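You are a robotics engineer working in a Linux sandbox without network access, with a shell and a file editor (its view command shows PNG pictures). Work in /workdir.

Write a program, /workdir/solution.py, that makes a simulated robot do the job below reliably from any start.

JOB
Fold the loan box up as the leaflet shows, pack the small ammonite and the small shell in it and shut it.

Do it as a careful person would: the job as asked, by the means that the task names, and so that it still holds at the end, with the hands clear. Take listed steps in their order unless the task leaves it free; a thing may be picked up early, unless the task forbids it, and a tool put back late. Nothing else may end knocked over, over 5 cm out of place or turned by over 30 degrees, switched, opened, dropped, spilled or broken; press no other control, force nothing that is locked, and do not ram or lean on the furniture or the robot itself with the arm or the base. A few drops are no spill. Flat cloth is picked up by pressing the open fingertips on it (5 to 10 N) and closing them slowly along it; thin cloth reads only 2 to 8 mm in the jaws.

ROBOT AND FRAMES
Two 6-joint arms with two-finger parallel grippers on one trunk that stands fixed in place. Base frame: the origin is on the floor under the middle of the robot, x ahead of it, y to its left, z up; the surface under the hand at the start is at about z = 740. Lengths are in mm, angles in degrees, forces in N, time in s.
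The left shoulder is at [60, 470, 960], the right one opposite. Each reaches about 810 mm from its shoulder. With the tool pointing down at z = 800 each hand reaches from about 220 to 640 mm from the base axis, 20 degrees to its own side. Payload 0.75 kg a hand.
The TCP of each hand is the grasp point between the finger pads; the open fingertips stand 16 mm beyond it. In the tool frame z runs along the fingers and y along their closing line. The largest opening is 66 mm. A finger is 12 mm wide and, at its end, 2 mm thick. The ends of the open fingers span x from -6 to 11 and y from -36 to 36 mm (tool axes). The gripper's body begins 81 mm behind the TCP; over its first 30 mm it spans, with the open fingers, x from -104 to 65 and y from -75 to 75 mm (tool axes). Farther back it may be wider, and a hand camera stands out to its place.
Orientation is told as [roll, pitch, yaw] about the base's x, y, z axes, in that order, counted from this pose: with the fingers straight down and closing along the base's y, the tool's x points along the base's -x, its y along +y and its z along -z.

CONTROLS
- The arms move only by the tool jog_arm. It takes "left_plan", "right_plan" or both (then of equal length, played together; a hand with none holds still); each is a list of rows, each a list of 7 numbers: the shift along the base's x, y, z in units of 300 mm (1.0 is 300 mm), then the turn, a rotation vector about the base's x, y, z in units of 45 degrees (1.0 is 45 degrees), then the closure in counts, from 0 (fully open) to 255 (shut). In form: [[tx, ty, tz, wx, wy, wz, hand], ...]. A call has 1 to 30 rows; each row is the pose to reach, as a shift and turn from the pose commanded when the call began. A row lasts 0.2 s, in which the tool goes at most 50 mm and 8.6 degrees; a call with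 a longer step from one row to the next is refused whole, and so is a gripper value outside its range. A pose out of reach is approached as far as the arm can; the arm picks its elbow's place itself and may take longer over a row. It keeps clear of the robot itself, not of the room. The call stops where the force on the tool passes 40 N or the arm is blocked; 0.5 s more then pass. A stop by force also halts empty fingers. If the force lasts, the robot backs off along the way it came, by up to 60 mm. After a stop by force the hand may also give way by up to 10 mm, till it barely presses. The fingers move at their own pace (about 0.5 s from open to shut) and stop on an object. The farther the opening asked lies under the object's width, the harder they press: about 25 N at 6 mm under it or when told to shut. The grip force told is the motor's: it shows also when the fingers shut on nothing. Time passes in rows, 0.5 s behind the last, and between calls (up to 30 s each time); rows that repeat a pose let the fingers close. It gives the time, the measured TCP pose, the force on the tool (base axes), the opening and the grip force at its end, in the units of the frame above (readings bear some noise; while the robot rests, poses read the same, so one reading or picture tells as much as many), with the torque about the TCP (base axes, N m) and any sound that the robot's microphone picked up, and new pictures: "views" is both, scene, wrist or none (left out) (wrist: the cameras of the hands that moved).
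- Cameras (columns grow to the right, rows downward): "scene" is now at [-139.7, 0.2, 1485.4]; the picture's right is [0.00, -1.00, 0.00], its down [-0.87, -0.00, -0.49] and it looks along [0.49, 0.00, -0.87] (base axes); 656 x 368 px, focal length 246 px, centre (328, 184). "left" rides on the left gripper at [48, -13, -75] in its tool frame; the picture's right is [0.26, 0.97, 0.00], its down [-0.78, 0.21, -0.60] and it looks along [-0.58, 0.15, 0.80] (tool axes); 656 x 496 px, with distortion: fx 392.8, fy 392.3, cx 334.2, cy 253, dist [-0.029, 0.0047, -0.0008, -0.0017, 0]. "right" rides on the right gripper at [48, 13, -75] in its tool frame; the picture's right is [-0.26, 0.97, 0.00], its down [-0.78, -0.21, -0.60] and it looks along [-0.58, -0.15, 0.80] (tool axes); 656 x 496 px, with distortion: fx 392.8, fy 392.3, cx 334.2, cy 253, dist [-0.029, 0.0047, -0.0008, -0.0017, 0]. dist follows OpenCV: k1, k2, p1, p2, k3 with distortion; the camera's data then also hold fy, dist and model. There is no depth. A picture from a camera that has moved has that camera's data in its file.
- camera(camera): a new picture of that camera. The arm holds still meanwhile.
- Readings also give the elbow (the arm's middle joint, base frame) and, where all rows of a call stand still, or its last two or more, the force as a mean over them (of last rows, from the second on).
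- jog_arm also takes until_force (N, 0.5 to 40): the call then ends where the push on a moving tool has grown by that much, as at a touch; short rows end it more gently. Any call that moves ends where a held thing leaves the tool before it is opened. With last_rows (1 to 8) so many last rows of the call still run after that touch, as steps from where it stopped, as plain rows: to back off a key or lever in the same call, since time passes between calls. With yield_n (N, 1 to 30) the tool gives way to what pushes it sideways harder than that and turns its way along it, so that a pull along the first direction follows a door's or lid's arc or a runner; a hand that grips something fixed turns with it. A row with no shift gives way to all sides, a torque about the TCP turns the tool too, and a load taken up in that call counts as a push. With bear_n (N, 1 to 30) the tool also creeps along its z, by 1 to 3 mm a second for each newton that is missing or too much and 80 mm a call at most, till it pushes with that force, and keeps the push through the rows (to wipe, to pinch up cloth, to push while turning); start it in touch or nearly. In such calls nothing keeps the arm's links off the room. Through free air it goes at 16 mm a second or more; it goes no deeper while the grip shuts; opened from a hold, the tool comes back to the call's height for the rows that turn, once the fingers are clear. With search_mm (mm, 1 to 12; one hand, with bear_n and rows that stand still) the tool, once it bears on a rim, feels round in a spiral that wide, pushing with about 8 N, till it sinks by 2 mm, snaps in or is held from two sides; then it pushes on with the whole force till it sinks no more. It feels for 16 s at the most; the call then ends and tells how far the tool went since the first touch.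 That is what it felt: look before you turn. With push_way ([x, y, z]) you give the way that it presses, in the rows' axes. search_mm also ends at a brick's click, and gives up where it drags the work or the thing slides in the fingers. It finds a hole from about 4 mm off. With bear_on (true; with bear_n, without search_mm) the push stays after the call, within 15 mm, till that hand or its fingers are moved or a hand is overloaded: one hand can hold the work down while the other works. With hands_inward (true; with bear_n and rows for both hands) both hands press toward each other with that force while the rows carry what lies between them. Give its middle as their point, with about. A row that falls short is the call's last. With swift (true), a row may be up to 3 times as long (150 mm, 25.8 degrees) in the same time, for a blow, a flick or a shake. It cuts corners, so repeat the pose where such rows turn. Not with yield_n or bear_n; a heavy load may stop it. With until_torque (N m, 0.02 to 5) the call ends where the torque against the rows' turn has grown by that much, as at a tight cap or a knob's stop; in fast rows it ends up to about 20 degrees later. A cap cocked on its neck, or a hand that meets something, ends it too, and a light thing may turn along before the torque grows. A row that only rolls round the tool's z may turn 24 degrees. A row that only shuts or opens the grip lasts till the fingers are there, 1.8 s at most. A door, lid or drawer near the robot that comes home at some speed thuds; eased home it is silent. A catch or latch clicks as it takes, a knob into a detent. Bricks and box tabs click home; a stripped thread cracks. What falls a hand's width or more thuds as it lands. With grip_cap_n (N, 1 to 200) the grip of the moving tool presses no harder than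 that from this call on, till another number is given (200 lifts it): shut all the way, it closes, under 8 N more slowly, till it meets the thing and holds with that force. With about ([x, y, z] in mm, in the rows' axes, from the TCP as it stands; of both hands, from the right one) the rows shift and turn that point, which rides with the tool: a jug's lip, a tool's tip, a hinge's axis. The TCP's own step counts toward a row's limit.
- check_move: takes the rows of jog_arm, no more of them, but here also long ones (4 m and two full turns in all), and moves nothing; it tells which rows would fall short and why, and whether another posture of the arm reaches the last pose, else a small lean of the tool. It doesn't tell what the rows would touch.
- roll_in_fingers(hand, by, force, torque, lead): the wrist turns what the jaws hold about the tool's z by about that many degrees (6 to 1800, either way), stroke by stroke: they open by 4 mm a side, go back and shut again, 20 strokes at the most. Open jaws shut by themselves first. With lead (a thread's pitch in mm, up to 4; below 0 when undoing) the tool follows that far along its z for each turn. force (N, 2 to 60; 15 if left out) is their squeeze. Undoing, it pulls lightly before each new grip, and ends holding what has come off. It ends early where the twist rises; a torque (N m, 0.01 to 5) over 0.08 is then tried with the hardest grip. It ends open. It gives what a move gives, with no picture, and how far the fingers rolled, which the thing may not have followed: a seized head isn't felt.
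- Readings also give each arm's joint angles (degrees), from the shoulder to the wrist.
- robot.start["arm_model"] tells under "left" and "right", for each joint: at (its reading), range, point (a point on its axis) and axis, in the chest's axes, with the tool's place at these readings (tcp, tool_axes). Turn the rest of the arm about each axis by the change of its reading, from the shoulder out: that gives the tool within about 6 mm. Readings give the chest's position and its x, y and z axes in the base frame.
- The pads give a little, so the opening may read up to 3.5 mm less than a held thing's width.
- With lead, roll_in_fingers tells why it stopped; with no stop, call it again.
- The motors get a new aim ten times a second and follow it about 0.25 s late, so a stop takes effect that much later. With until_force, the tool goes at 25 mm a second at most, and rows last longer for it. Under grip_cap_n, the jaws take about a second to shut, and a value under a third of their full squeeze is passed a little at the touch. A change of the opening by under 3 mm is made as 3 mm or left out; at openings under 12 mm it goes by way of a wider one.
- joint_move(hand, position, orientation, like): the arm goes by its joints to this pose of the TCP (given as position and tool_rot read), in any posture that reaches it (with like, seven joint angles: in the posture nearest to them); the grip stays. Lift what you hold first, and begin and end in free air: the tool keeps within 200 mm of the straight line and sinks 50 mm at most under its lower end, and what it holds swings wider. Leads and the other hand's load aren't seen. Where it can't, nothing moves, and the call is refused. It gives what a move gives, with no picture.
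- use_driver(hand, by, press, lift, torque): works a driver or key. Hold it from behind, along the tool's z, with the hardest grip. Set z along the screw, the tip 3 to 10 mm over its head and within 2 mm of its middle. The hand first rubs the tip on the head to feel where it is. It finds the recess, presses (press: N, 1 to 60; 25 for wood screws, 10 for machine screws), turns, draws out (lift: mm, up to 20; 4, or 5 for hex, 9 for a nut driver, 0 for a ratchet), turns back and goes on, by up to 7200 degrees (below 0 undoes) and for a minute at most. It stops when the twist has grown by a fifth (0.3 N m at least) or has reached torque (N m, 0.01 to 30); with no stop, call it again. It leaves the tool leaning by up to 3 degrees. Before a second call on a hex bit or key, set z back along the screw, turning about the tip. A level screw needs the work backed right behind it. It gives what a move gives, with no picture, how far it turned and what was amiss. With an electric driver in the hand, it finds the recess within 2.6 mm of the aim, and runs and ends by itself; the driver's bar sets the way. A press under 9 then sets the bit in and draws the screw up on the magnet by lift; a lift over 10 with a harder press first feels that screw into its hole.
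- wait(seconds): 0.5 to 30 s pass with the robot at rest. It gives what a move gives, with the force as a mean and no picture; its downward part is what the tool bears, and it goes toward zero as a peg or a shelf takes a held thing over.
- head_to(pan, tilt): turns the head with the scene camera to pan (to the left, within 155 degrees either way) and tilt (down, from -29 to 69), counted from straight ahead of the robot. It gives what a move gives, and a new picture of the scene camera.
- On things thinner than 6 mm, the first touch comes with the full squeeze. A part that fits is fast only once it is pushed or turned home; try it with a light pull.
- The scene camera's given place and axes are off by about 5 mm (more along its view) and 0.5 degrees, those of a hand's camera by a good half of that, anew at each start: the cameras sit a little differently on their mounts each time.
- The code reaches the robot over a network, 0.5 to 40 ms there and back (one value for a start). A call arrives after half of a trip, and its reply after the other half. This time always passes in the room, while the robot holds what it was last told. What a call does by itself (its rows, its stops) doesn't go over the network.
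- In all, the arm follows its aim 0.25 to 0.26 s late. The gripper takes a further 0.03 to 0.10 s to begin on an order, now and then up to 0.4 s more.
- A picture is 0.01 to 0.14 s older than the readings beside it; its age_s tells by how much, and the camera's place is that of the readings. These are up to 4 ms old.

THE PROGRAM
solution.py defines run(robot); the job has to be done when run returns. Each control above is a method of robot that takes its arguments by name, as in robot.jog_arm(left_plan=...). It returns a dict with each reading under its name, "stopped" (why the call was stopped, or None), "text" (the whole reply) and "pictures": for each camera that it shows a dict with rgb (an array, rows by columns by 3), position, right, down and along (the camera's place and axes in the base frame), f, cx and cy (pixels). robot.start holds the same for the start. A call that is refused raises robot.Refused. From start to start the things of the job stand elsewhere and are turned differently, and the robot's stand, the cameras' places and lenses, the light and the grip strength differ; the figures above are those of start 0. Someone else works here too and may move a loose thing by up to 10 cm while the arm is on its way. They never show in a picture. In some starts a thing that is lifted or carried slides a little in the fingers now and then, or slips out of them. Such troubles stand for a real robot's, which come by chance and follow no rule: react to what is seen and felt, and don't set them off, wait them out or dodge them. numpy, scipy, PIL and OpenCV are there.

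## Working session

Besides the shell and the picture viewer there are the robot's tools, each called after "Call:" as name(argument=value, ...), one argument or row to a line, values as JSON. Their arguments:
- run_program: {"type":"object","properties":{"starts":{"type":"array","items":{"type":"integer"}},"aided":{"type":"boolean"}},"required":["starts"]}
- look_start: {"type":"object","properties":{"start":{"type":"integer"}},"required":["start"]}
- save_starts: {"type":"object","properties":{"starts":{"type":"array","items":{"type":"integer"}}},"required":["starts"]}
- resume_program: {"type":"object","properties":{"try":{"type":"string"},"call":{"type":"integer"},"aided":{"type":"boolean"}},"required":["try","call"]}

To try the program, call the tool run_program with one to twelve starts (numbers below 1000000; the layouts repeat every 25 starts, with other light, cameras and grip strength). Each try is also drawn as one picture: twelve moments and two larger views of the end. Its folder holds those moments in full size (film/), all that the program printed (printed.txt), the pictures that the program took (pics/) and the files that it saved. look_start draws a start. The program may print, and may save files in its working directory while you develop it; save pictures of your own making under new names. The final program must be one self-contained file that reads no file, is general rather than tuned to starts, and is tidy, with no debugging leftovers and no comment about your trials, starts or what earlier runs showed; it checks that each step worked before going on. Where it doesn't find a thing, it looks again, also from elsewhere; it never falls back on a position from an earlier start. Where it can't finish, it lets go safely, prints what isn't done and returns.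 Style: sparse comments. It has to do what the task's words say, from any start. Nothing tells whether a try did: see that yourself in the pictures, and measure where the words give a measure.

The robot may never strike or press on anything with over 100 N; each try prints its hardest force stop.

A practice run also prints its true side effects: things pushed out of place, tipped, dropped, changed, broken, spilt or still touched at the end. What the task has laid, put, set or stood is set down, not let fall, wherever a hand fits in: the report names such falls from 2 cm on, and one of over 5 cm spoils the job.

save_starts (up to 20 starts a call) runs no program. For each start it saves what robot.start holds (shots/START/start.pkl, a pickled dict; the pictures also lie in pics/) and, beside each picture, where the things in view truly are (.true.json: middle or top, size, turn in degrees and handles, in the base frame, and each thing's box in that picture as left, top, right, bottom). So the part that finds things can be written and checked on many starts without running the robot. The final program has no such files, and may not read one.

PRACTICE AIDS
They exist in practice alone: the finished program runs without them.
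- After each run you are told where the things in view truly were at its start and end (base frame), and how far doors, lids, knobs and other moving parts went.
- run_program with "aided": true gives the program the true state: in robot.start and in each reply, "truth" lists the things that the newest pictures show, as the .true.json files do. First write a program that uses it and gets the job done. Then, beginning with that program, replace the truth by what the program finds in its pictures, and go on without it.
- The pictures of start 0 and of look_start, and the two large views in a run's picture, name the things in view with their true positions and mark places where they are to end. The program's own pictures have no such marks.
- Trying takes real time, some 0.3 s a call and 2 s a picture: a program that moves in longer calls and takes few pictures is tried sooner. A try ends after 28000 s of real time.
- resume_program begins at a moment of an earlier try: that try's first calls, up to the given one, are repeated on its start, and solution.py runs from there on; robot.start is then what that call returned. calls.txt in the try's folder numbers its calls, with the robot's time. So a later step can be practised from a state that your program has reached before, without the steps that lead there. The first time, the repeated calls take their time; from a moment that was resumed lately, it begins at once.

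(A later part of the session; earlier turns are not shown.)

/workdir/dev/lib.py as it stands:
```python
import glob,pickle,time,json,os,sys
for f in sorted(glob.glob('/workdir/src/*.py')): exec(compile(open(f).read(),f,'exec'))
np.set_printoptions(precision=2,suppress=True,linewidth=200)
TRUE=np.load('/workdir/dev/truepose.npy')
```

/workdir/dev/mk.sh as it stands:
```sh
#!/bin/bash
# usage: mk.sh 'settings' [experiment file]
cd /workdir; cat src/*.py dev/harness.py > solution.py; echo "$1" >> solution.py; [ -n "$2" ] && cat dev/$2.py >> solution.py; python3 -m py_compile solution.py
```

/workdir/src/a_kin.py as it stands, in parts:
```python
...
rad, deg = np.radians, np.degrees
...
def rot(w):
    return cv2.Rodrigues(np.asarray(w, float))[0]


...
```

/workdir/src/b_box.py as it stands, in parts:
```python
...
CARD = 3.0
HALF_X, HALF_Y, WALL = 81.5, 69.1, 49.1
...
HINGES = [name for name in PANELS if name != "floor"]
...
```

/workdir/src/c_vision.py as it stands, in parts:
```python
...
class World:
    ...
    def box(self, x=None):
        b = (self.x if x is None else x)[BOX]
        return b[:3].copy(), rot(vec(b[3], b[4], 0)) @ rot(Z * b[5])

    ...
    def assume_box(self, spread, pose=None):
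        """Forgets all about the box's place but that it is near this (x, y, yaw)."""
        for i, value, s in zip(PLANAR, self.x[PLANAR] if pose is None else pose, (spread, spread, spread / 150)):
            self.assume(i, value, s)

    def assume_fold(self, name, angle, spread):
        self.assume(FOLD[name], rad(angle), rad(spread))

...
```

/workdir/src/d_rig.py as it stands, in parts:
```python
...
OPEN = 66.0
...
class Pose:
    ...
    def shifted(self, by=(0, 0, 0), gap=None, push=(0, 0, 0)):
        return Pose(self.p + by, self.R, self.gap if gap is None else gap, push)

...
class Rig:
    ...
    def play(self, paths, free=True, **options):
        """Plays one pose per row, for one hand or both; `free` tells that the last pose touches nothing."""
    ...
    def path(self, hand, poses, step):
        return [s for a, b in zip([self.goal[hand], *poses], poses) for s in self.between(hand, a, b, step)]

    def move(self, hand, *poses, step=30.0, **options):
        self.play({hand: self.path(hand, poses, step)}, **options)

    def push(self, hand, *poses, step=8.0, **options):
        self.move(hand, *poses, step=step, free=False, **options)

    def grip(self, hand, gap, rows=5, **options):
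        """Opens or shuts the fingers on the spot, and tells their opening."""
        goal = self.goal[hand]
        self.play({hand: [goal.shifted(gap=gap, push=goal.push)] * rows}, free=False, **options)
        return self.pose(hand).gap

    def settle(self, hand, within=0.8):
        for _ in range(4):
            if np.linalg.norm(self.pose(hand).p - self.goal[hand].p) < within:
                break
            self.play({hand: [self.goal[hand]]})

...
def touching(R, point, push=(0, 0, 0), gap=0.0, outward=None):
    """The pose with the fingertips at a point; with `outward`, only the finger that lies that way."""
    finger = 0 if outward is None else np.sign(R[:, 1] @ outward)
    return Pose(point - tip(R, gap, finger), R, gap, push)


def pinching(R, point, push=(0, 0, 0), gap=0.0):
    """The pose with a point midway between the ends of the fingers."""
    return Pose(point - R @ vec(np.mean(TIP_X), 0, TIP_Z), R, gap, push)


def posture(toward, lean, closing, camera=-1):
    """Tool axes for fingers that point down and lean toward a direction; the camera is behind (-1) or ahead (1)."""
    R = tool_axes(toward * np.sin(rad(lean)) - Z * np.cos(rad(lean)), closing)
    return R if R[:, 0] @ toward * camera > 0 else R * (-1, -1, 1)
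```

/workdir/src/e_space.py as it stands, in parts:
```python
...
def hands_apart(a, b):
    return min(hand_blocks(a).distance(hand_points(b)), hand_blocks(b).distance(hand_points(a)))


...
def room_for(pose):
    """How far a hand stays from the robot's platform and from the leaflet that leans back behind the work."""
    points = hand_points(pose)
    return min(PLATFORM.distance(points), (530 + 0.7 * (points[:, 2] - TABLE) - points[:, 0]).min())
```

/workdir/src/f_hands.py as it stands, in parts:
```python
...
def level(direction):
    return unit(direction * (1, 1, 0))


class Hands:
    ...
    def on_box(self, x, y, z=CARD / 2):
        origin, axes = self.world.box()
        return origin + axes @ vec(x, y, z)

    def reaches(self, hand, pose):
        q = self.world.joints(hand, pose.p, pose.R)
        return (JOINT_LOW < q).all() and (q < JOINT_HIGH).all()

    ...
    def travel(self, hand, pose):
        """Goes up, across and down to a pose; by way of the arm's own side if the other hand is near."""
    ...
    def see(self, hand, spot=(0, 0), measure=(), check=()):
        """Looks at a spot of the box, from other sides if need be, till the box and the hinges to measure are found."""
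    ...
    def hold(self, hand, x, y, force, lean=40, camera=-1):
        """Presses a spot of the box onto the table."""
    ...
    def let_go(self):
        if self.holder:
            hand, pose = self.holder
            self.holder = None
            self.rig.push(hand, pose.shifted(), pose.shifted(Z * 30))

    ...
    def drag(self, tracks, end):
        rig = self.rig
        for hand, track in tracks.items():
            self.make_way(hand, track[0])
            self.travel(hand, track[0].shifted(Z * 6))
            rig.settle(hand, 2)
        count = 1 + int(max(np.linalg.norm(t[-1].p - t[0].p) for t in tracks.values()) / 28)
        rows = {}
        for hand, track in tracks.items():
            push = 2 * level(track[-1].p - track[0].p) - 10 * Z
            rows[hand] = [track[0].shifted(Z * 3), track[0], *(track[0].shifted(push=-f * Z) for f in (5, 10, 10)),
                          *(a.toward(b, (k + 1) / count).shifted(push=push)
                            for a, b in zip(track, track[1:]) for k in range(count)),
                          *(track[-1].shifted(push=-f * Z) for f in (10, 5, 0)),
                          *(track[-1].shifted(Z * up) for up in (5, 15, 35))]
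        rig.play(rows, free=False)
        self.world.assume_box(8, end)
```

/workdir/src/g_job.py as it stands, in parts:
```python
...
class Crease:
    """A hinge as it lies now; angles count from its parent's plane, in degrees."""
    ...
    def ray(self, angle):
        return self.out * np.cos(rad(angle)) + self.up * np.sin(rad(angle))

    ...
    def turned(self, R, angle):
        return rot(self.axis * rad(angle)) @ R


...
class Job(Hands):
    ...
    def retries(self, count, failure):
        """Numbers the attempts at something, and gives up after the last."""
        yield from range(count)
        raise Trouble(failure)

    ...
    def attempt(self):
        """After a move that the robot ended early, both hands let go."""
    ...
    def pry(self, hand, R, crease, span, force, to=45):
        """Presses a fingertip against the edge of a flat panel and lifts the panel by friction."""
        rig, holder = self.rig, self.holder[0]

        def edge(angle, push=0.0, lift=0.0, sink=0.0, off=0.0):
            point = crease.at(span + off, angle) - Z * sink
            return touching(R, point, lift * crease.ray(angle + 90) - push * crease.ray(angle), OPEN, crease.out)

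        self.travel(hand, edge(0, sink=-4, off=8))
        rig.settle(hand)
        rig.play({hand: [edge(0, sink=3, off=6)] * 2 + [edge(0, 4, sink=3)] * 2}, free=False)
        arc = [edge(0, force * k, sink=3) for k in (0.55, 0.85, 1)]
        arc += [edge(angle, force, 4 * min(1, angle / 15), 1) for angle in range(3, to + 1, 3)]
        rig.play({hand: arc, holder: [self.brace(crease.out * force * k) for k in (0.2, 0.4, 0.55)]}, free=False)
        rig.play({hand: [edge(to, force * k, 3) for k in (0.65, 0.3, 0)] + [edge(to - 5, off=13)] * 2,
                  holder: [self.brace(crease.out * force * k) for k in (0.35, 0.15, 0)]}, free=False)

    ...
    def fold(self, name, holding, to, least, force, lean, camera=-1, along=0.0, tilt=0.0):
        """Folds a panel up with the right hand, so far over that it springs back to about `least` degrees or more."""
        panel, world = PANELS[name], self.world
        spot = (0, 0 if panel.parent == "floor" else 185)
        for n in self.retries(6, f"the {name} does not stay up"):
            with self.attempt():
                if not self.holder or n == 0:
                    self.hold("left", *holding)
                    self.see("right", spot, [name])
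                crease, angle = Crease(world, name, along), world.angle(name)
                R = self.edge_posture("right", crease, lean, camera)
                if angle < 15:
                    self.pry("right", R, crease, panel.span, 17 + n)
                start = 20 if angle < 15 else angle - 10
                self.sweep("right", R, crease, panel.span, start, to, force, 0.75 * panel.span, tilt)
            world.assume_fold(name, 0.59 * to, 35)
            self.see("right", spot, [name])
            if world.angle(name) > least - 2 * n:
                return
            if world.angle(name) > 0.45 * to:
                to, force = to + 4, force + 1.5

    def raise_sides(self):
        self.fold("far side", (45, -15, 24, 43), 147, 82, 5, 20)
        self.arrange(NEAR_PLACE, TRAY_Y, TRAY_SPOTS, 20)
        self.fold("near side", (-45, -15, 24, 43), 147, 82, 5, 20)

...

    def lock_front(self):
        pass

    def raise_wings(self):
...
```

View /workdir/m.png

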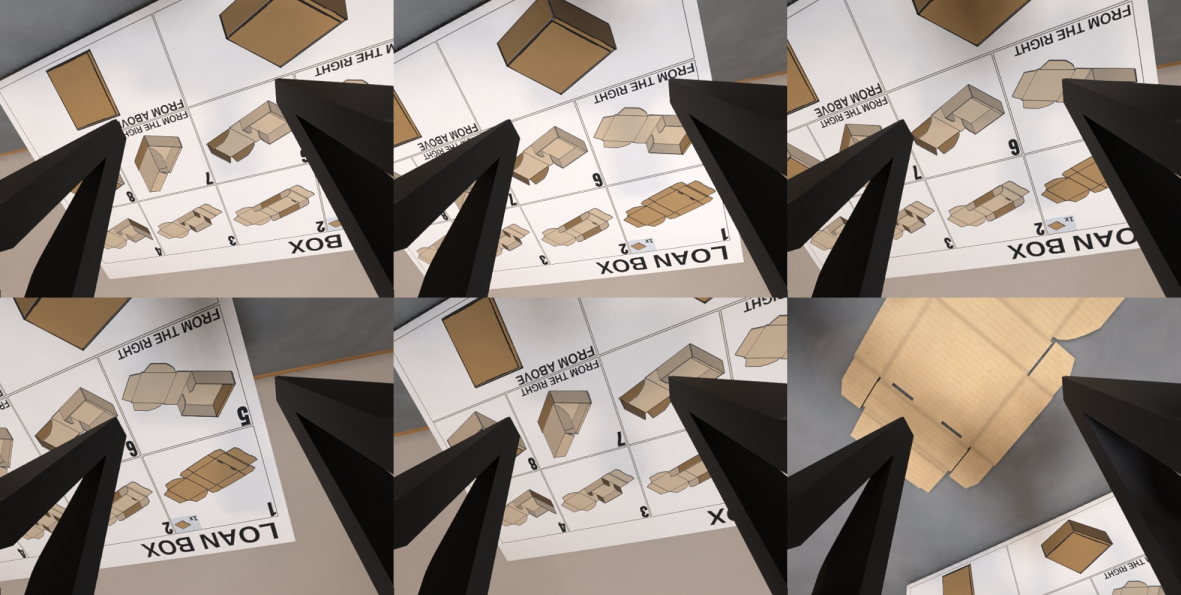

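```bash
cd /workdir && cat dev/exp_roll.py; for i in 030 031 032 033 034 035; do echo == $i; cat runs/${i}_start1/printed.txt | cut -c1-220; done
```

```text
def run(robot):
    spy,rig=resume(robot,'028_start1/b'); w=rig.world; L=Lab(spy,rig); h='left'; L.holding('right',22)
    view=Pose((345,130,870),natural(w,'left',vec(345,130,870),lean(-85,0,X)))
    c=Crease(w,'front'); R0=L.posture(h,c.origin,X,0,c.out); f=Finger(h,R0)
    gap=lambda: print('gap',rig.reply['left_finger_gap'],end=' ')
    def pinch(a,t,gap=0,back=0,force=0):
        R=rot(c.axis*rad(a+t-90))@R0
        return Pose(c.at(49.1,a)+c.ray(a+t)*(2+back)-R@vec(3.5,0,TIP_Z),R,gap,-force*c.ray(a+70))
    rig.move(h,pinch(43,12,40,70)); rig.move(h,pinch(43,12,40,0),step=12); rig.settle(h)
    rig.play({h:[pinch(43,12)]*6},free=False); gap(); L.show('grip',f)
    for (a0,t0,f0),(a1,t1,f1) in (((43,12,0),(30,45,4)),((30,45,4),(12,85,6)),((12,85,6),(4,118,6))):
        rig.play({h:[pinch(a0+(a1-a0)*k,t0+(t1-t0)*k,force=f0+(f1-f0)*k) for k in np.linspace(0,1,8)[1:]]},free=False); gap(); L.show(t1,f)
    spy.wait(seconds=5); L.show('held',f)
    rig.play({h:[pinch(4+31*k,118-42*k,force=6*(1-k)) for k in np.linspace(0,1,8)]},free=False); L.show('back',f)
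    rig.play({h:[pinch(35,76,30)]*3+[pinch(35,76,30,b) for b in (20,40,60,75)]},free=False); L.show('rest',f)
    rig.move(h,view.shifted(vec(0,40,30))); L.look(h); L.show('free'); save_state(rig,spy,'a')
    def outer(a,r,tilt,gap=OPEN,push=0*Z): return Finger(h,rot(-c.axis*rad(tilt))@R0,c.out).at(c.at(r,a)-1.5*c.ray(a+90),push,gap)
    f=Finger(h,R0,c.out); a0=w.angle('front')
    travel(rig,h,outer(a0-12,75,45).shifted(Z*15),870,0)
    rig.move(h,outer(a0-12,62,45),outer(a0-12,42,45),step=10); L.show('under',f)
    rig.move(h,*[outer(a,42,45,push=2.5*c.ray(a+90)) for a in np.linspace(a0,89,6)],step=10,free=False); L.show('up',f); spy.camera(camera='left')
    back=-2*c.out
    for r,tilt,g in ((41,28,50),(40,12,42),(38,0,40),(30,-3,38),(23,-3,32),(21,0,22),(20,0,14)):
        rig.move(h,outer(89,r,tilt,g,-3*Z*(tilt<20)+back*(tilt>20)),step=6,free=False); gap(); L.show(r,f)
    save_state(rig,spy,'c')
    rig.play({h:[outer(89,20,0,9,-2*Z).shifted(gap=0,push=-2*Z)]*4},free=False); gap(); L.show('squeeze',f)
    rig.play({h:[rig.goal[h].shifted(gap=30)]*4},free=False); L.show('open',f)
    rig.move(h,rig.goal[h].shifted(Z*60),view); L.look(h); L.show('end')
    save_state(rig,spy,'d')
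== 030
up tip [ -1.  -49.9  80.5] F [ 2.1 -2.8  1.2] rback ear=88 lback ear=88 rside=82 lside=76 inner wall=20 rfront ear=88 lfront ear=88 front wall=83 wall top=32 [368.0, -4.0, 741.0] -177.0 0
75 tip [ -1.2 -31.6  66. ] F [ 1.4 -2.8  3.4] lside=78 inner wall=30 rfront ear=95 lfront ear=102 front wall=91 wall top=42 [368.0, -4.0, 741.0] -177.0 0
gap 62.9 90 tip [ -1.  -28.1  57.3] F [ 3.  -4.8  5. ] lside=81 inner wall=36 lfront ear=106 front wall=92 wall top=47 [368.0, -4.0, 741.0] -177.0 0
gap 51.5 105 tip [ -1.2 -28.4  50.9] F [ 5.4 -9.1 12.7] rside=83 lside=84 inner wall=46 wall top=48 [368.0, -4.0, 741.0] -177.0 0
gap 42.8 120 tip [ -2.7 -27.1  45.2] F [ 4.9 -7.5 15.1] rside=84 lside=85 inner wall=66 lfront ear=104 front wall=91 wall top=38 [368.0, -4.0, 741.0] -177.0 0
gap 37.2 132 tip [ -2.6 -34.4  31.4] F [ 1.1 -1.7  4.9] rside=85 lside=84 inner wall=85 lfront ear=93 front wall=90 wall top=44 [368.0, -4.0, 741.0] -177.0 0
STATE c call 9
gap 31.0 22 tip [ -2.7 -39.3  26.9] F [ 2.7 -3.5  7.8] lside=85 inner wall=95 front wall=91 [368.0, -4.0, 741.0] -177.0 0
gap 23.2 20 tip [ -2.3 -47.7  25.8] F [-0.6  1.   2.4] rside=86 lside=86 inner wall=106 front wall=90 wall top=45 [368.0, -4.0, 741.0] -177.0 0
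gap 15.2 18 tip [ -2.5 -55.3  24.5] F [ 1.4 -0.2  2.6] rside=87 lside=87 inner wall=115 wall top=50 [368.0, -4.0, 741.0] -177.0 0
gap 8.1 squeeze tip [ -2.8 -62.   23.8] F [-1.3  1.2  3.8] rside=88 lside=88 inner wall=122 front wall=91 wall top=58 [368.0, -4.0, 741.0] -177.0 0
open tip [ -3.1 -49.1  23.6] F [-1.4  2.   1.3] inner wall=108 front wall=89 wall top=46 [369.0, -4.0, 741.0] -177.0 0
look False 124 263 [368.6  -6.9] 183.1 [369.0, -4.0, 741.0] -177.0 0
end  rside=85 lside=76 inner wall=65 front wall=51 wall top=28 [369.0, -4.0, 741.0] -177.0 0
STATE d call 16
== 031
gap 29.1 26 tip [ -2.6 -41.8  28.2] F [ 2.6 -4.5  6.2] inner wall=97 wall top=43 front wall=90 rback ear=88 lback ear=88 rside=85 lside=85 [368.0, -4.0, 741.0] -177.0 0
gap 19.5 24 tip [ -2.2 -51.3  27.7] F [-0.7  1.2  3.7] inner wall=109 wall top=46 front wall=89 rside=86 lside=86 [368.0, -4.0, 741.0] -177.0 0
gap 12.4 squeeze tip [ -2. -58.  27.] F [-1.6  2.9 -2.1] inner wall=121 wall top=49 front wall=90 rside=87 lside=87 [368.0, -4.0, 741.0] -177.0 0
gap 9.9 8 tip [ -2.  -60.4  26.8] F [-2.4  1.9  0.5] inner wall=122 wall top=53 rside=88 lside=88 [368.0, -4.0, 741.0] -177.0 0
gap 9.0 14 tip [ -2.1 -61.7  26.4] F [-1.1  1.3  7.1] inner wall=121 wall top=57 [368.0, -4.0, 741.0] -177.0 0
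gap 8.4 20 tip [ -1.7 -62.   24.1] F [-1.4  3.8 10.9] inner wall=119 wall top=60 [368.0, -4.0, 741.0] -177.0 0
gap 8.7 26 tip [ -0.6 -62.3  18.5] F [-2.4  7.5 11.3]  [368.0, -4.0, 741.0] -177.0 0
gap 8.7 32 tip [  0.7 -62.2  13.9] F [-4.6  8.6 11.9] wall top=61 [368.0, -4.0, 741.0] -177.0 0
ease tip [  1.  -62.1  13.5] F [-2.6  7.5 -7.2]  [368.0, -4.0, 741.0] -177.0 0
open tip [  1.3 -52.1  21.8] F [ 0.3  1.3 -1.9] inner wall=110 wall top=51 front wall=89 [368.0, -4.0, 741.0] -177.0 0
look False 128 270 [368.6  -6.9] 183.1 [368.0, -4.0, 741.0] -177.0 0
end  inner wall=70 wall top=33 front wall=52 rside=85 lside=76 [368.0, -4.0, 741.0] -177.0 0
STATE d call 12
== 032
[[-1.  -0.1  0. ]
 [-0.1  1.   0. ]
 [-0.   0.  -1. ]] [51.4 44.7 73.9  4.2 60.8 55.1]
gap 8.1 24.0 squeeze tip [ -2.4 -61.9  27.2] F [-1.9  2.5  1.6] inner wall=122 wall top=57 front wall=91 rback ear=88 lback ear=88 rside=88 lside=88 [368.0, -4.0, 741.0] -177.0 0
STATE e call 3
gap 8.1 14 tip [ -2.4 -62.1  27.1] F [-2.3  3.4  6.6] inner wall=121 wall top=59 front wall=90 [368.0, -4.0, 741.0] -177.0 0
gap 8.1 22 tip [ -2.5 -62.1  27. ] F [-1.   3.7 15.6] inner wall=120 wall top=60 [368.0, -4.0, 741.0] -177.0 0
gap 8.1 30 tip [ -2.6 -62.1  27. ] F [-0.6  2.6 22.1] inner wall=119 [368.0, -4.0, 741.0] -177.0 0
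gap 8.1 36 tip [ -2.4 -62.4  26.1] F [-1.1  2.9 25.9] wall top=61 [368.0, -4.0, 741.0] -177.0 0
gap 8.1 42 tip [ -1.9 -62.4  21.2] F [-2.3  7.1 26.3] inner wall=118 [368.0, -4.0, 741.0] -177.0 0
ease tip [ -1.7 -62.3  21. ] F [-2.6  5.5  1.4]  [368.0, -4.0, 741.0] -177.0 0
open tip [ -0.2 -52.7  21.5] F [-0.   1.5 -1.9] inner wall=110 wall top=52 front wall=89 [368.0, -4.0, 741.0] -177.0 0
look False 143 263 [368.6  -6.9] 183.1 [368.0, -4.0, 741.0] -177.0 0
end  inner wall=69 wall top=34 front wall=52 rside=85 lside=76 [368.0, -4.0, 741.0] -177.0 0
STATE d call 12
== 033
gap 2.5 grip tip [  -1.  -106.3   34.2] F [ 1.4 -2.4  3.4] rback ear=88 lback ear=88 rside=83 lside=76 inner wall=12 rfront ear=84 lfront ear=87 front wall=43 wall top=6 [368.0, -4.0, 741.0] -177.0 0
gap 2.8 45 tip [  -1.  -113.9   25.1] F [ 2.  -3.4  5.3] inner wall=17 front wall=30 wall top=33 [368.0, -4.0, 741.0] -177.0 0
gap 2.8 85 tip [  -1.2 -118.6   11.1] F [ 2.4 -5.1  6.1] front wall=11 wall top=74 [368.0, -4.0, 741.0] -177.0 0
gap 2.8 118 tip [  -1. -119.    4.] F [ 4.3 -7.9  7.3] inner wall=21 front wall=1 wall top=103 [368.0, -4.0, 741.0] -177.0 0
held tip [  -1. -119.    4.] F [ 4.3 -7.9  7.3] wall top=104 [368.0, -4.0, 741.0] -177.0 0
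back tip [  -1.  -109.7   30. ] F [-2.1  1.4 -0.9] inner wall=10 front wall=34 wall top=71 [368.0, -4.0, 741.0] -177.0 0
rest tip [ -0.1 -80.7  99.8] F [ 2.4 -4.5 -0.9] inner wall=14 front wall=22 wall top=60 [368.0, -4.0, 741.0] -177.0 0
look True 206 362 [368.8  -7.3] 183.1 [368.0, -4.0, 741.0] -177.0 0
free   [368.0, -4.0, 741.0] -177.0 0
STATE a call 12
under tip [   0.1 -112.1    4.9] F [ 1.4 -0.9  1.4]  [368.0, -4.0, 741.0] -177.0 0
up tip [ -0.7 -74.   42.5] F [ 2.8 -6.1  0.6] rside=82 rfront ear=91 lfront ear=100 front wall=86 wall top=55 [368.0, -4.0, 741.0] -177.0 0
gap 49.6 41 tip [ -1.3 -70.   42.9] F [ 1.3 -4.8  1.9] lside=78 inner wall=16 front wall=91 wall top=54 [368.0, -4.0, 741.0] -177.0 0
gap 42.8 40 tip [ -1.3 -71.   41.8] F [ 0.7 -2.2  4.7] rside=86 lside=86 inner wall=26 front wall=90 wall top=67 [368.0, -4.0, 741.0] -177.0 0
gap 40.6 38 tip [ -1.2 -70.5  43.5] F [ 3.2 -6.6  9.4] lside=90 inner wall=39 front wall=91 wall top=66 [368.0, -4.0, 741.0] -177.0 0
gap 39.7 30 tip [ -1.6 -70.2  42. ] F [  7.2 -10.3  17.1] rside=87 lside=92 inner wall=41 wall top=69 [368.0, -4.0, 741.0] -177.0 0
gap 35.6 23 tip [ -2.  -70.4  38.8] F [ 3.8 -6.4 21.9] inner wall=55 wall top=63 [368.0, -4.0, 741.0] -177.0 0
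gap 22.3 21 tip [ -3.9 -70.9  24.5] F [-4.2  3.7  2.6] rside=90 lside=90 inner wall=54 front wall=90 wall top=97 [369.0, -4.0, 741.0] -177.0 0
gap 18.0 20 tip [ -3.9 -71.2  24.5] F [-2.3  1.8  3.3] inner wall=62 front wall=89 [369.0, -4.0, 741.0] -177.0 0
STATE c call 23
gap 17.4 squeeze tip [ -3.8 -71.1  24.6] F [-4.9  5.9  0.1] inner wall=63 wall top=96 [369.0, -4.0, 741.0] -177.0 0
open tip [ -3.3 -78.7  24.4] F [-2.7  3.7  0.2] inner wall=54 front wall=88 wall top=95 [369.0, -4.0, 741.0] -177.0 0
look False 116 260 [368.8  -7.3] 183.1 [369.0, -4.0, 741.0] -177.0 0
end  rside=85 lside=76 inner wall=32 front wall=52 wall top=60 [369.0, -4.0, 741.0] -177.0 0
STATE d call 27
== 034
gap 32.5 low tip [ -1.5 -71.1  11. ] F [-0.4 -1.9  4.6] wall top=97 inner wall=52 front wall=89 lfront ear=91 rback ear=88 lback ear=88 rfront ear=90 rside=90 lside=90 [369.0, -4.0, 741.0] -177.0 0
   [2] stopped in row 3 (left hand): the held thing left the tool; the commanded pose is now the measured one
gap 22.0 24 tip [ -2.  -70.9  10.5] F [ 1.1 -1.   5.5] wall top=91 inner wall=70 lfront ear=90 lside=89 [369.0, -4.0, 741.0] -177.0 0
gap 21.4 19 tip [ -3.8 -69.5  19. ] F [-2.6 -0.3 -4.7] back wall=4 [370.0, -5.0, 746.0] -177.0 4
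gap 18.3 15 tip [ -5.2 -68.5  23.4] F [-0.9  1.3 -3.7] wall top=83 inner wall=83 back wall=5 rside=89 [372.0, -5.0, 748.0] -178.0 5
gap 15.8 11 tip [ -6.1 -67.7  26.6] F [-1.2 -0.  -2.6] wall top=77 inner wall=92 back wall=7 lside=88 [372.0, -5.0, 749.0] -178.0 7
gap 14.3 6 tip [ -5.7 -68.   26.3] F [-3.8  3.9 -4.4] wall top=74 inner wall=98 [372.0, -5.0, 749.0] -178.0 7
gap 13.9 down tip [ -3.4 -72.1  23.2] F [ 0.8 -0.3  0.8] back wall=5 [370.0, -2.0, 748.0] -177.0 5
open tip [ -4.9 -64.7  24.2] F [ 0.5 -0.5 -0.3] wall top=73 back wall=0 [370.0, -11.0, 742.0] -177.0 0
look False 129 306 [368.8  -7.3] 183.1 [370.0, -11.0, 742.0] -177.0 0
end  wall top=74 [370.0, -11.0, 742.0] -177.0 0
STATE d call 10
== 035
look True 199 360 [370.  -12.8] 182.7 [370.0, -11.0, 742.0] -177.0 0
low tip [ -0.7 -81.2   5.1] F [-2.2  2.2 -1.7] lback ear=88 rback ear=88 lside=88 rside=89 inner wall=98 front wall=89 wall top=74 [370.0, -11.0, 742.0] -177.0 0
gap 21.7 0.0 22 tip [ -1.2 -73.4   6.5] F [-2.8  4.6 -1. ]  [370.0, -11.0, 742.0] -177.0 0
gap 15.5 4.8 14 tip [ -1.3 -70.4   6.6] F [-2.1  2.2 -0.5]  [370.0, -10.0, 742.0] -177.0 0
gap 8.4 23.8 0 tip [ -1.2 -67.9   6.6] F [-0.9  2.4 -0.5] rside=88 inner wall=107 front wall=90 [370.0, -13.0, 742.0] -177.0 0
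open tip [ -0.9 -78.6   6.6] F [-1.5  3.3 -2. ] lside=89 rside=89 inner wall=100 wall top=79 [370.0, -12.0, 742.0] -177.0 0
up  wall top=80 [370.0, -12.0, 742.0] -177.0 0
STATE a call 13
   [19] heard: click, click
8 tip [  1.  -64.9  51.5] F [-0.7  0.7 12.2] inner wall=98 wall top=81 [370.0, -12.0, 741.0] -177.0 0
16 tip [  0.8 -64.7  50.6] F [ 0.8 -0.7 20. ] inner wall=90 wall top=89 [370.0, -12.0, 742.0] -177.0 0
24 tip [  0.7 -64.7  50.6] F [-0.4  1.1 29.4] wall top=90 [370.0, -12.0, 742.0] -177.0 0
32 tip [  0.6 -64.8  50.7] F [-0.8  0.4 32. ]  [370.0, -12.0, 742.0] -177.0 0
look False 202 379 [370.  -12.8] 182.7 [370.0, -12.0, 742.0] -177.0 0
end  inner wall=89 front wall=89 [370.0, -12.0, 742.0] -177.0 0
STATE d call 29
```

```bash
cd /workdir && for i in 031 032 033; do echo == $i; tac runs/${i}_start1/solution.py | sed '/^def run/q' | tac; done
```

```text
== 031
def run(robot):
    spy,rig=resume(robot,'030_start1/c'); w=rig.world; L=Lab(spy,rig); h='left'; L.holding('right',22)
    view=Pose((345,130,870),natural(w,'left',vec(345,130,870),lean(-85,0,X)))
    c=Crease(w,'front'); R0=L.posture(h,c.origin,X,0,c.out); f=Finger(h,R0,-c.out)
    def down(z,gap,force=3): return Finger(h,R0,c.out).at(c.origin+c.out*2+Z*z,-Z*force,gap)
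    for z,gap in ((26,28),(24,18)):
        rig.play({h:[down(z,gap)]*3},free=False); print('gap',rig.reply['left_finger_gap'],end=' '); L.show(z,f)
    rig.play({h:[down(24,9).shifted(gap=0,push=-2*Z)]*6},free=False,grip_cap_n=12); print('gap',rig.reply['left_finger_gap'],end=' '); L.show('squeeze',f)
    for force in (8,14,20,26,32):
        rig.play({h:[down(24,9).shifted(gap=0,push=-(force-k)*Z) for k in (4,2,0,0)]},free=False); print('gap',rig.reply['left_finger_gap'],end=' '); L.show(force,f)
    rig.play({h:[down(24,9).shifted(gap=0,push=-k*Z) for k in (22,12,4)]},free=False); L.show('ease',f)
    rig.play({h:[rig.goal[h].shifted(gap=30)]*4},free=False,grip_cap_n=200); L.show('open',f)
    rig.move(h,rig.goal[h].shifted(Z*60),view); L.look(h); L.show('end')
    save_state(rig,spy,'d')
== 032
def run(robot):
    spy,rig=resume(robot,'030_start1/c'); w=rig.world; L=Lab(spy,rig); h='left'; L.holding('right',22)
    view=Pose((345,130,870),natural(w,'left',vec(345,130,870),lean(-85,0,X)))
    c=Crease(w,'front'); R0=L.posture(h,c.origin,X,0,c.out); f=Finger(h,R0,-c.out); print(R0,deg(rig.servo[h].q))
    def down(z,gap,force=3): return Finger(h,R0,c.out).at(c.origin+c.out*2+Z*z,-Z*force,gap)
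    for z,gap in ((26,28),(24,18)):
        rig.play({h:[down(z,gap)]*3},free=False)
    rig.play({h:[down(24,9).shifted(gap=0,push=-2*Z)]*6},free=False); print('gap',rig.reply['left_finger_gap'],rig.reply['left_gripper_force'],end=' '); L.show('squeeze',f)
    save_state(rig,spy,'e')
    for force in (14,22,30,36,42):
        rig.play({h:[down(24,9).shifted(gap=0,push=-(force-k)*Z) for k in (4,2,0,0,0,0)]},free=False); print('gap',rig.reply['left_finger_gap'],end=' '); L.show(force,f)
    rig.play({h:[down(24,9).shifted(gap=0,push=-k*Z) for k in (32,22,12)]},free=False); L.show('ease',f)
    rig.play({h:[rig.goal[h].shifted(gap=30)]*4},free=False,grip_cap_n=200); L.show('open',f)
    rig.move(h,rig.goal[h].shifted(Z*60),view); L.look(h); L.show('end')
    save_state(rig,spy,'d')
== 033
def run(robot):
    spy,rig=resume(robot,'028_start1/b'); w=rig.world; L=Lab(spy,rig); h='left'; L.holding('right',22)
    view=Pose((345,130,870),natural(w,'left',vec(345,130,870),lean(-85,0,X)))
    c=Crease(w,'front'); R0=L.posture(h,c.origin,X,0,c.out); f=Finger(h,R0)
    gap=lambda: print('gap',rig.reply['left_finger_gap'],end=' ')
    def pinch(a,t,gap=0,back=0,force=0):
        R=rot(c.axis*rad(a+t-90))@R0
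        return Pose(c.at(49.1,a)+c.ray(a+t)*(2+back)-R@vec(3.5,0,TIP_Z),R,gap,-force*c.ray(a+70))
    rig.move(h,pinch(43,12,40,70)); rig.move(h,pinch(43,12,40,0),step=12); rig.settle(h)
    rig.play({h:[pinch(43,12)]*6},free=False); gap(); L.show('grip',f)
    for (a0,t0,f0),(a1,t1,f1) in (((43,12,0),(30,45,4)),((30,45,4),(12,85,6)),((12,85,6),(4,118,6))):
        rig.play({h:[pinch(a0+(a1-a0)*k,t0+(t1-t0)*k,force=f0+(f1-f0)*k) for k in np.linspace(0,1,8)[1:]]},free=False); gap(); L.show(t1,f)
    spy.wait(seconds=5); L.show('held',f)
    rig.play({h:[pinch(4+31*k,118-42*k,force=6*(1-k)) for k in np.linspace(0,1,8)]},free=False); L.show('back',f)
    rig.play({h:[pinch(35,76,30)]*3+[pinch(35,76,30,b) for b in (20,40,60,75)]},free=False); L.show('rest',f)
    rig.move(h,view.shifted(vec(0,40,30))); L.look(h); L.show('free'); save_state(rig,spy,'a')
    def outer(a,r,tilt,gap=OPEN,push=0*Z): return Finger(h,rot(-c.axis*rad(tilt))@R0,c.out).at(c.at(r,a)-1.5*c.ray(a+90),push,gap)
    f=Finger(h,R0,c.out); a0=w.angle('front')
    travel(rig,h,outer(a0-12,75,45).shifted(Z*15),870,0)
    rig.move(h,outer(a0-12,62,45),outer(a0-12,42,45),step=10); L.show('under',f)
    rig.move(h,*[outer(a,42,45,push=2.5*c.ray(a+90)) for a in np.linspace(a0,89,6)],step=10,free=False); L.show('up',f); spy.camera(camera='left')
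    back=-2*c.out
    for r,tilt,g in ((41,28,50),(40,12,42),(38,0,40),(30,-3,38),(23,-3,32),(21,0,22),(20,0,14)):
        rig.move(h,outer(89,r,tilt,g,-3*Z*(tilt<20)+back*(tilt>20)),step=6,free=False); gap(); L.show(r,f)
    save_state(rig,spy,'c')
    rig.play({h:[outer(89,20,0,9,-2*Z).shifted(gap=0,push=-2*Z)]*4},free=False); gap(); L.show('squeeze',f)
    rig.play({h:[rig.goal[h].shifted(gap=30)]*4},free=False); L.show('open',f)
    rig.move(h,rig.goal[h].shifted(Z*60),view); L.look(h); L.show('end')
    save_state(rig,spy,'d')
```

```bash
cd /workdir && for i in 029 030; do echo == $i; tac runs/${i}_start1/solution.py | sed '/^def run/q' | tac; done; cat runs/029_start1/printed.txt | cut -c1-200; grep -n "class Finger" -A14 old/ops.py
```

```text
== 029
def run(robot):
    spy,rig=resume(robot,'028_start1/b'); w=rig.world; L=Lab(spy,rig); h='left'; L.holding('right',22)
    view=Pose((345,130,870),natural(w,'left',vec(345,130,870),lean(-85,0,X)))
    c=Crease(w,'front'); R0=L.posture(h,c.origin,X,0,c.out); f=Finger(h,R0)
    def pinch(a,t,gap=0,back=0):
        R=rot(c.axis*rad(a+t-90))@R0
        return Pose(c.at(49.1,a)+c.ray(a+t)*(2+back)-R@vec(3.5,0,TIP_Z),R,gap)
    rig.move(h,pinch(43,12,40,70)); rig.move(h,pinch(43,12,40,0),step=12); rig.settle(h)
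    rig.play({h:[pinch(43,12)]*6},free=False,grip_cap_n=25); print('gap',rig.reply['left_finger_gap'],end=' '); L.show('grip',f)
    for (a0,t0),(a1,t1) in (((43,12),(50,35)),((50,35),(50,70))):
        rig.play({h:[pinch(a0+(a1-a0)*k,t0+(t1-t0)*k) for k in np.linspace(0,1,8)[1:]]},free=False); print('gap',rig.reply['left_finger_gap'],end=' '); L.show(t1,f)
    spy.wait(seconds=4)
    rig.play({h:[pinch(50,t) for t in (62,54,46,38)]+[pinch(50,38,30)]*3+[pinch(50,38,30,b) for b in (20,40,60,75)]},free=False,grip_cap_n=200); L.show('rest',f)
    rig.move(h,view.shifted(vec(0,40,30))); L.look(h); save_state(rig,spy,'a')
    def roof(a,beta,force=0,tilt=25,gap=60,rho=34):
        top=min(beta*.8,90); way=lambda b: c.ray(a+b)
        p=c.at(49.1,a)+6.7*way(top)+rho*way(beta)-1.5*way(beta+90)
        return Finger(h,rot(-c.axis*rad(tilt))@R0,-c.out).at(p,way(beta+90)*force,gap)
    f=Finger(h,R0,-c.out)
    travel(rig,h,roof(40,35),870,0)
    rig.move(h,*[roof(a,50,2) for a in range(50,91,10)],step=10,free=False); L.show('up',f)
    rig.move(h,*[roof(90,b,3.5,gap=50) for b in (60,70,80,90)],step=10,free=False); L.show('roof',f); spy.camera(camera='left')
    def down(z,tilt,gap,force=4,u=None): return Finger(h,rot(-c.axis*rad(tilt))@R0,c.out).at(c.origin+c.out*3+Z*(z-gap*np.sin(rad(tilt))),-Z*force,gap)
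    for z,tilt,gap in ((44,20,43),(36,12,38),(28,5,35),(20,0,34)):
        rig.move(h,down(z,tilt,gap),step=5,free=False); print('gap',rig.reply['left_finger_gap'],end=' '); L.show(z,f)
    spy.camera(camera='left')
    for gap in (24,14,0):
        rig.play({h:[down(18,0,max(gap,9),3).shifted(gap=gap,push=-3*Z)]*4},free=False); print('gap',rig.reply['left_finger_gap'],end=' '); L.show('squeeze',f)
    save_state(rig,spy,'c')
    rig.play({h:[rig.goal[h].shifted(gap=30)]*4},free=False); L.show('open',f)
    rig.move(h,rig.goal[h].shifted(Z*60),view); L.look(h); L.show('end')
    save_state(rig,spy,'d')
== 030
def run(robot):
    spy,rig=resume(robot,'029_start1/a'); w=rig.world; L=Lab(spy,rig); h='left'; L.holding('right',22)
    view=Pose((345,130,870),natural(w,'left',vec(345,130,870),lean(-85,0,X)))
    c=Crease(w,'front'); R0=L.posture(h,c.origin,X,0,c.out)
    def roof(a,beta,force=0,tilt=25,outer=None,rho=34):
        top=min(beta*.75,90); way=lambda b: c.ray(a+b)
        p=c.at(49.1,a)+6.7*way(top)+rho*way(beta)-1.5*way(beta+90)
        gap=OPEN if outer is None else min(OPEN,(outer-(p-c.origin)@c.out)/np.cos(rad(tilt)))
        return Finger(h,rot(-c.axis*rad(tilt))@R0,-c.out).at(p,force*(way(beta+90) if a+beta<180 else -Z),gap)
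    f=Finger(h,R0,-c.out)
    travel(rig,h,roof(36,22),870,0)
    rig.move(h,*[roof(a,45,2) for a in range(45,88,10)],step=10,free=False); L.show('up',f)
    rig.move(h,roof(88,60,3,20),roof(88,75,3,12),step=8,free=False); L.show(75,f); spy.camera(camera='left')
    for b,tilt,outer in ((90,8,22),(105,8,12),(120,6,5),(132,3,3)):
        rig.move(h,roof(88,b,3,tilt,outer,36),step=5,free=False); print('gap',rig.reply['left_finger_gap'],end=' '); L.show(b,f)
    spy.camera(camera='left'); save_state(rig,spy,'c')
    def down(z,gap,force=3): return Finger(h,R0,c.out).at(c.origin+c.out*2+Z*z,-Z*force,gap)
    for z,gap in ((22,30),(20,22),(18,14)):
        rig.play({h:[down(z,gap)]*3},free=False); print('gap',rig.reply['left_finger_gap'],end=' '); L.show(z,f)
    rig.play({h:[down(18,9).shifted(gap=0,push=-2*Z)]*4},free=False); print('gap',rig.reply['left_finger_gap'],end=' '); L.show('squeeze',f)
    rig.play({h:[rig.goal[h].shifted(gap=30)]*4},free=False); L.show('open',f)
    rig.move(h,rig.goal[h].shifted(Z*60),view); L.look(h); L.show('end')
    save_state(rig,spy,'d')
gap 2.2 grip tip [  -0.7 -105.7   37.1] F [ 1.  -1.1  0.6] rback ear=88 lback ear=88 rside=83 lside=76 inner wall=10 rfront ear=84 lfront ear=87 front wall=46 wall top=3 [368.0, -4.0, 741.0] -177.0 0
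gap 2.5 35 tip [ -1.1 -99.1  43.2] F [ 1.2 -1.7  2.7] inner wall=16 front wall=55 wall top=16 [368.0, -4.0, 741.0] -177.0 0
gap 2.8 70 tip [ -0.8 -97.4  43.8] F [ 2.  -4.   4.6] inner wall=19 front wall=56 wall top=47 [368.0, -4.0, 741.0] -177.0 0
rest tip [   0.6 -103.   113.7] F [-0.4  0.2 -2.9] inner wall=14 front wall=42 wall top=25 [368.0, -4.0, 741.0] -177.0 0
look True 211 350 [368.6  -6.9] 183.1 [368.0, -4.0, 741.0] -177.0 0
STATE a call 13
up tip [ -1.5 -41.7  73.4] F [ 2.7 -4.5  4.8] inner wall=16 front wall=58 wall top=27 [368.0, -4.0, 741.0] -177.0 0
roof tip [  0.1 -17.1  76.7] F [ 8.1 -5.9 25.7] rside=81 lside=78 inner wall=14 rfront ear=130 lfront ear=111 front wall=94 wall top=50 [368.0, -4.0, 741.0] -177.0 0
gap 44.0 44 tip [  0.1 -17.3  70.6] F [ 6.  -6.8 25.3] rside=80 lside=77 inner wall=13 lfront ear=123 front wall=96 wall top=57 [368.0, -4.0, 741.0] -177.0 0
gap 36.3 36 tip [ -0.4 -19.7  61.8] F [ 5.1 -2.6 24.1] rside=76 lside=74 inner wall=10 lfront ear=137 front wall=100 wall top=59 [368.0, -4.0, 741.0] -177.0 0
gap 36.6 28 tip [ -0.3 -18.5  58.5] F [ 5.2 -4.3 26. ] rside=74 inner wall=19 lfront ear=138 wall top=52 [368.0, -4.0, 741.0] -177.0 0
gap 33.2 20 tip [ -0.3 -18.5  56.7] F [ 7.4 -7.8 30.3] lside=75 inner wall=31 lfront ear=140 wall top=44 [368.0, -4.0, 741.0] -177.0 0
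gap 25.7 squeeze tip [  0.3 -20.7  56.6] F [ 1.2  6.8 23.7] rside=75 inner wall=26 lfront ear=141 wall top=49 [368.0, -4.0, 741.0] -177.0 0
gap 13.0 squeeze tip [  0.1 -31.   55.1] F [-0.7  7.1 22.3] lside=76 inner wall=22 lfront ear=142 front wall=99 wall top=54 [368.0, -4.0, 741.0] -177.0 0
gap 0.0 squeeze tip [ -0.5 -40.7  54.2] F [-2.4  6.8 23. ] rside=76 lside=77 inner wall=21 lfront ear=143 wall top=55 [368.0, -4.0, 741.0] -177.0 0
STATE c call 25
open tip [  0.1 -26.5  57.4] F [ 0.9  5.8 22.1] rside=77 inner wall=23 lfront ear=130 front wall=82 wall top=70 [368.0, -4.0, 741.0] -177.0 0
look False 120 263 [368.6  -6.9] 183.1 [369.0, -4.0, 741.0] -177.0 0
end  rside=79 lside=76 inner wall=16 lfront ear=87 front wall=57 wall top=35 [369.0, -4.0, 741.0] -177.0 0
STATE d call 28
10:class Finger:
11-    def __init__(s,hand,R,outward=None):
12-        s.hand,s.R=hand,R; s.which=0 if outward is None else np.sign(R[:,1]@outward)
13-    def at(s,p,push=(0,0,0),gap=OPEN):
14-        gap=gap*abs(s.which); return Pose(p-tip(s.R,gap,s.which),s.R,gap,push)
15-class Lab:
16-    def __init__(s,spy,rig):
17-        s.spy,s.rig,s.w=spy,rig,rig.world; s.held=None; play=rig.play; s.least=[99,99,99]; s.q=np.zeros((0,6))
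18-        def checked(paths,*a,**k):
19-            for h,path in paths.items():
20-                o=rig.goal[[x for x in HANDS if x!=h][0]]
21-                for p in path:
22-                    q=s.w.joints(h,p.p,p.R); q=q+jacobian(h,q)[:3].T@p.push/1000/STIFFNESS
23-                    s.q=np.vstack([s.q,deg(q)]); s.least=np.minimum(s.least,[hands_apart(p,o),PLATFORM.distance(hand_points(p)),deg(min((q-JOINT_LOW).min(),(JOINT_HIGH-q).min()))])
24-            return play(paths,*a,**k)
```

```bash
cd /workdir && cat > dev/t.py <<'E'
exec(open('dev/lib.py').read())
st=pickle.load(open('shots/1/start.pkl','rb'))
class R_: start=st
J=Job(R_); w=J.world; w.assume_box(1,(355,5,np.pi))
res=[]
for lx in (0,-25,-45):
  for cam in (-1,1):
    c=Crease(w,'front',lx*-1); 
    R0=posture(X,0,c.out,cam); L=pinching(R0,c.origin-c.out*3.4+Z*10,gap=9)
    if not J.reaches('left',L): print('no',lx,cam); continue
    best=[]
    for rx in (40,55,68):
      for az in (0,30,45,60,90):
        for lean in (20,30,40,45):
          for roll in range(0,360,45):
            t=rot(Z*rad(az))@X
            R=posture(t,lean,np.cross(Z,t))@rot(Z*rad(roll)); P=touching(R,J.on_box(rx,-65.7,52))
            if J.reaches('right',P) and room_for(P)>10: best.append((round(hands_apart(L,P)),rx,az,lean,roll,round(room_for(P))))
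    best.sort(reverse=True); print(lx,cam,(c.origin-w.box()[0])@w.box()[1],best[:5],[b for b in best if b[4]==0][:3])
E
python3 dev/t.py
```

```text
0 -1 [  0.  -69.1   0. ] [(-2, 68, 0, 20, 270, 16), (-4, 68, 0, 20, 180, 28), (-7, 68, 90, 45, 315, 12), (-9, 68, 90, 40, 135, 22), (-9, 68, 45, 30, 45, 17)] [(-11, 40, 0, 20, 0, 48), (-12, 68, 45, 30, 0, 15), (-13, 55, 45, 40, 0, 14)]
0 1 [  0.  -69.1   0. ] [(-11, 68, 90, 45, 315, 12), (-11, 68, 90, 45, 90, 36), (-12, 68, 90, 45, 180, 19), (-12, 68, 90, 45, 0, 21), (-12, 55, 90, 45, 180, 32)] [(-12, 68, 90, 45, 0, 21), (-12, 55, 90, 45, 0, 33), (-12, 55, 90, 40, 0, 35)]
-25 -1 [-25.  -69.1   0. ] [(23, 68, 0, 20, 270, 16), (21, 68, 0, 20, 180, 28), (15, 68, 45, 20, 315, 19), (15, 68, 45, 20, 225, 33), (15, 68, 45, 20, 135, 15)] [(8, 68, 45, 30, 0, 15), (8, 55, 0, 30, 0, 20), (5, 68, 60, 30, 0, 26)]
-25 1 [-25.  -69.1   0. ] [(-8, 68, 90, 45, 315, 12), (-8, 68, 90, 45, 135, 21), (-8, 68, 90, 45, 90, 36), (-8, 55, 90, 45, 315, 24), (-8, 55, 90, 45, 90, 49)] [(-11, 40, 90, 45, 0, 48), (-11, 40, 90, 40, 0, 49), (-12, 68, 90, 45, 0, 21)]
-45 -1 [-45.  -69.1   0. ] [(35, 68, 0, 20, 270, 16), (32, 68, 30, 20, 270, 16), (32, 68, 0, 20, 180, 28), (31, 68, 0, 20, 225, 15), (31, 68, 0, 20, 135, 15)] [(28, 68, 45, 30, 0, 15), (28, 55, 0, 30, 0, 20), (25, 68, 60, 30, 0, 26)]
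-45 1 [-45.  -69.1   0. ] [(-5, 68, 90, 45, 45, 39), (-5, 68, 90, 45, 0, 21), (-6, 55, 90, 45, 225, 14), (-7, 68, 90, 45, 180, 19), (-7, 55, 90, 45, 135, 34)] [(-5, 68, 90, 45, 0, 21), (-7, 55, 45, 40, 0, 14), (-7, 40, 45, 45, 0, 18)]
```

```bash
cd /workdir && python3 - <<'E'
import re
p='src/g_job.py'; s=open(p).read()
old=s[s.index("        def edge(angle, push=0.0, lift=0.0, sink=0.0, off=0.0):"):s.index("        rig.play({hand: arc, holder")]
new='''        def edge(angle, push=0.0, lift=0.0, off=0.0, up=-1.0):
            point = crease.at(span + off, angle) + Z * up
            return touching(R, point, lift * crease.ray(angle + 90) - push * crease.ray(angle), OPEN, crease.out)

        self.travel(hand, edge(0, off=8, up=4))
        rig.settle(hand)
        rig.play({hand: [edge(0, 0, -7, off=6)] * 2}, free=False)
        arc = [edge(0, force * k, lift) for k, lift in ((0.25, -6), (0.5, -5), (0.8, -4), (1, -4), (1, -2))]
        arc += [edge(angle, force, 4 * min(1, angle / 15)) for angle in range(3, to + 1, 3)]
'''
s=s.replace(old,new)
s=s.replace("for k in (0.2, 0.4, 0.55)]}, free=False)","for k in (0.1, 0.25, 0.4, 0.55)]}, free=False)")
s=s.replace('''            world.assume_fold(name, 0.59 * to, 35)
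            self.see("right", spot, [name])
            if world.angle(name) > least - 2 * n:
                return
            if world.angle(name) > 0.45 * to:
                to, force = to + 4, force + 1.5
''','''            world.assume_fold(name, 0.59 * to, 35)
            self.see("right", spot, [name])
            if world.angle(name) > least - 2 * n:
                return
            if world.angle(name) > 0.45 * to:
                force += 1
''')
s=s.replace("147, 82, 5, 20)","147, 77, 5.5, 20)")
s=s.replace('''    def lock_front(self):
        pass
''','''    def bend_rim(self, crease, R):
        """Pinches the front wall where its rim begins, and creases the rim."""
        world, rig = self.world, self.rig
        start = world.angle("front"), world.angle("top") + world.angle("inner") / 2

        def at(wall, rim, force=0.0, gap=0.0, back=0.0):
            point = crease.at(WALL, wall) + crease.ray(wall + rim) * (2 + back)
            return pinching(crease.turned(R, wall + rim - 90), point, -force * crease.ray(wall + 70), gap)

        self.travel(hand := "left", at(*start, gap=44, back=70))
        rig.move(hand, at(*start, gap=44), step=12)
        rig.settle(hand, 1.5)
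        if rig.grip(hand, 0, 6) > 0.8:
            rig.push(hand, at(30, 45, 4), at(12, 85, 6), at(8, 102, 6), step=9)
            rig.robot.wait(seconds=5)
            rig.push(hand, at(22, 85, 3), at(35, 66))
        rig.grip(hand, 30, 3)
        rig.move(hand, rig.goal[hand].shifted(-rig.goal[hand].R[:, 2] * 75), step=20)

    def roll_rim(self, crease, R):
        """The outer finger stands the front wall up; the inner one rolls the rim over the ears, and both squeeze."""
        rig, hand, start = self.rig, "left", self.world.angle("front")

        def outer(wall, r, tilt, gap=OPEN, inward=0.0, down=0.0):
            point = crease.at(r, wall) - crease.ray(wall + 90) * CARD / 2
            return touching(crease.turned(R, -tilt), point, inward * crease.ray(wall + 90) - down * Z, gap, crease.out)

        self.travel(hand, outer(start - 12, 75, 45).shifted(Z * 15))
        rig.move(hand, outer(start - 12, 62, 45), outer(start - 12, 42, 45), step=10)
        rig.push(hand, *(outer(wall, 42, 45, inward=2.5) for wall in np.linspace(start, 89, 6)), step=10)
        for row in ((42, 42, 52, 2, 0), (41, 28, 48, 2, 1), (40, 12, 43, 0, 3), (38, 2, 40, 0, 4), (29, 0, 36, 0, 4),
                    (21, 0, 30, 0, 4), (12, 0, 24, 0, 3), (8, 0, 14, 0, 2)):
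            self.insist({hand: rig.path(hand, [outer(89, *row)], 5)})
        self.insist({hand: [pinching(R, crease.at(8, 90) - crease.out * 3.4, -2 * Z)] * 6}, grip_cap_n=12)

    def insist(self, paths, **options):
        """Plays rows in which the card may snap away from the fingers, which ends a move early."""
        for _ in range(3):
            holding = {self.holder[0]: [self.holder[1]]} if self.holder else {}
            try:
                return self.rig.play({**holding, **paths}, free=False, **options)
            except Stopped as stop:
                if "left the tool" not in str(stop):
                    raise
                paths = {hand: path[-1:] * 3 for hand, path in paths.items()}

    def seat_tabs(self):
        """With the wall squeezed by the left hand, the right one presses its tabs into the floor."""
        rig = self.rig
        self.let_go()
        top = touching(posture(X, 20, Y) @ rot(-Z * np.pi / 2), self.on_box(62, -63.5, WALL + CARD))
        rig.move("right", rig.goal["right"].shifted(Z * 50), top.shifted(Z * 30 - Y * 90), top.shifted(Z * 10))
        rig.settle("right", 1.2)
        for force in (6, 12, 18):
            self.insist({"right": [top.shifted(push=-force * Z)] * 2})
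        for gap in (12, 16, 30):
            self.insist({"left": [rig.goal["left"].shifted(gap=gap)] * 3, "right": [rig.goal["right"]]}, grip_cap_n=200)
        rig.push("right", top, top.shifted(Z * 25), top.shifted(Z * 50 - Y * 160), step=15)
        rig.move("left", rig.goal["left"].shifted(Z * 70), step=15)

    def lock_front(self):
        world = self.world
        for _ in self.retries(4, "the tabs of the front wall do not catch"):
            clicks = self.rig.clicks
            with self.attempt():
                if not self.holder:
                    self.hold("right", 0, 40, 22, 45)
                    self.see("left", (0, -60))
                crease = Crease(world, "front", 45)
                R = posture(X, 0, crease.out)
                if world.angle("top") + world.angle("inner") < 55:
                    self.bend_rim(crease, R)
                    for name, angle, spread in (("front", 27, 10), ("top", 50, 15), ("inner", 14, 5)):
                        world.assume_fold(name, angle, spread)
                    self.see("left", (0, -90), ["front"], ["top", "inner"])
                    crease = Crease(world, "front", 45)
                self.roll_rim(crease, R)
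                self.seat_tabs()
            if self.rig.clicks > clicks:
                for name in HINGES:
                    if name in ("front", "top", "inner") or name.endswith(("side", "front ear")):
                        world.assume_fold(name, 90, 1)
                self.see("left")
                return
            for name, angle, spread in (("front", 52, 20), ("top", 45, 15), ("inner", 50, 20)):
                world.assume_fold(name, angle, spread)
            self.see("left", (0, -60), ["front"], ["top", "inner"])
''')
open(p,'w').write(s)
p='src/f_hands.py'; s=open(p).read()
s=s.replace("push = 2 * level(","push = 4.5 * level(")
open(p,'w').write(s)
E
dev/mk.sh 'UNTIL=6; SHOW=True'; python3 dev/fake.py 1 12; dev/mk.sh 'UNTIL=6; FROM="047_start12/s6"; TRACE={"bend_rim","roll_rim","insist","seat_tabs"}; KEEP=True; SHOW=True; TAIL=12'
```

```text
1 FAILED Trouble('the tabs of the front wall do not catch')
== end call 323 t=736
12 FAILED Trouble('the tabs of the front wall do not catch')
== end call 335 t=761
```

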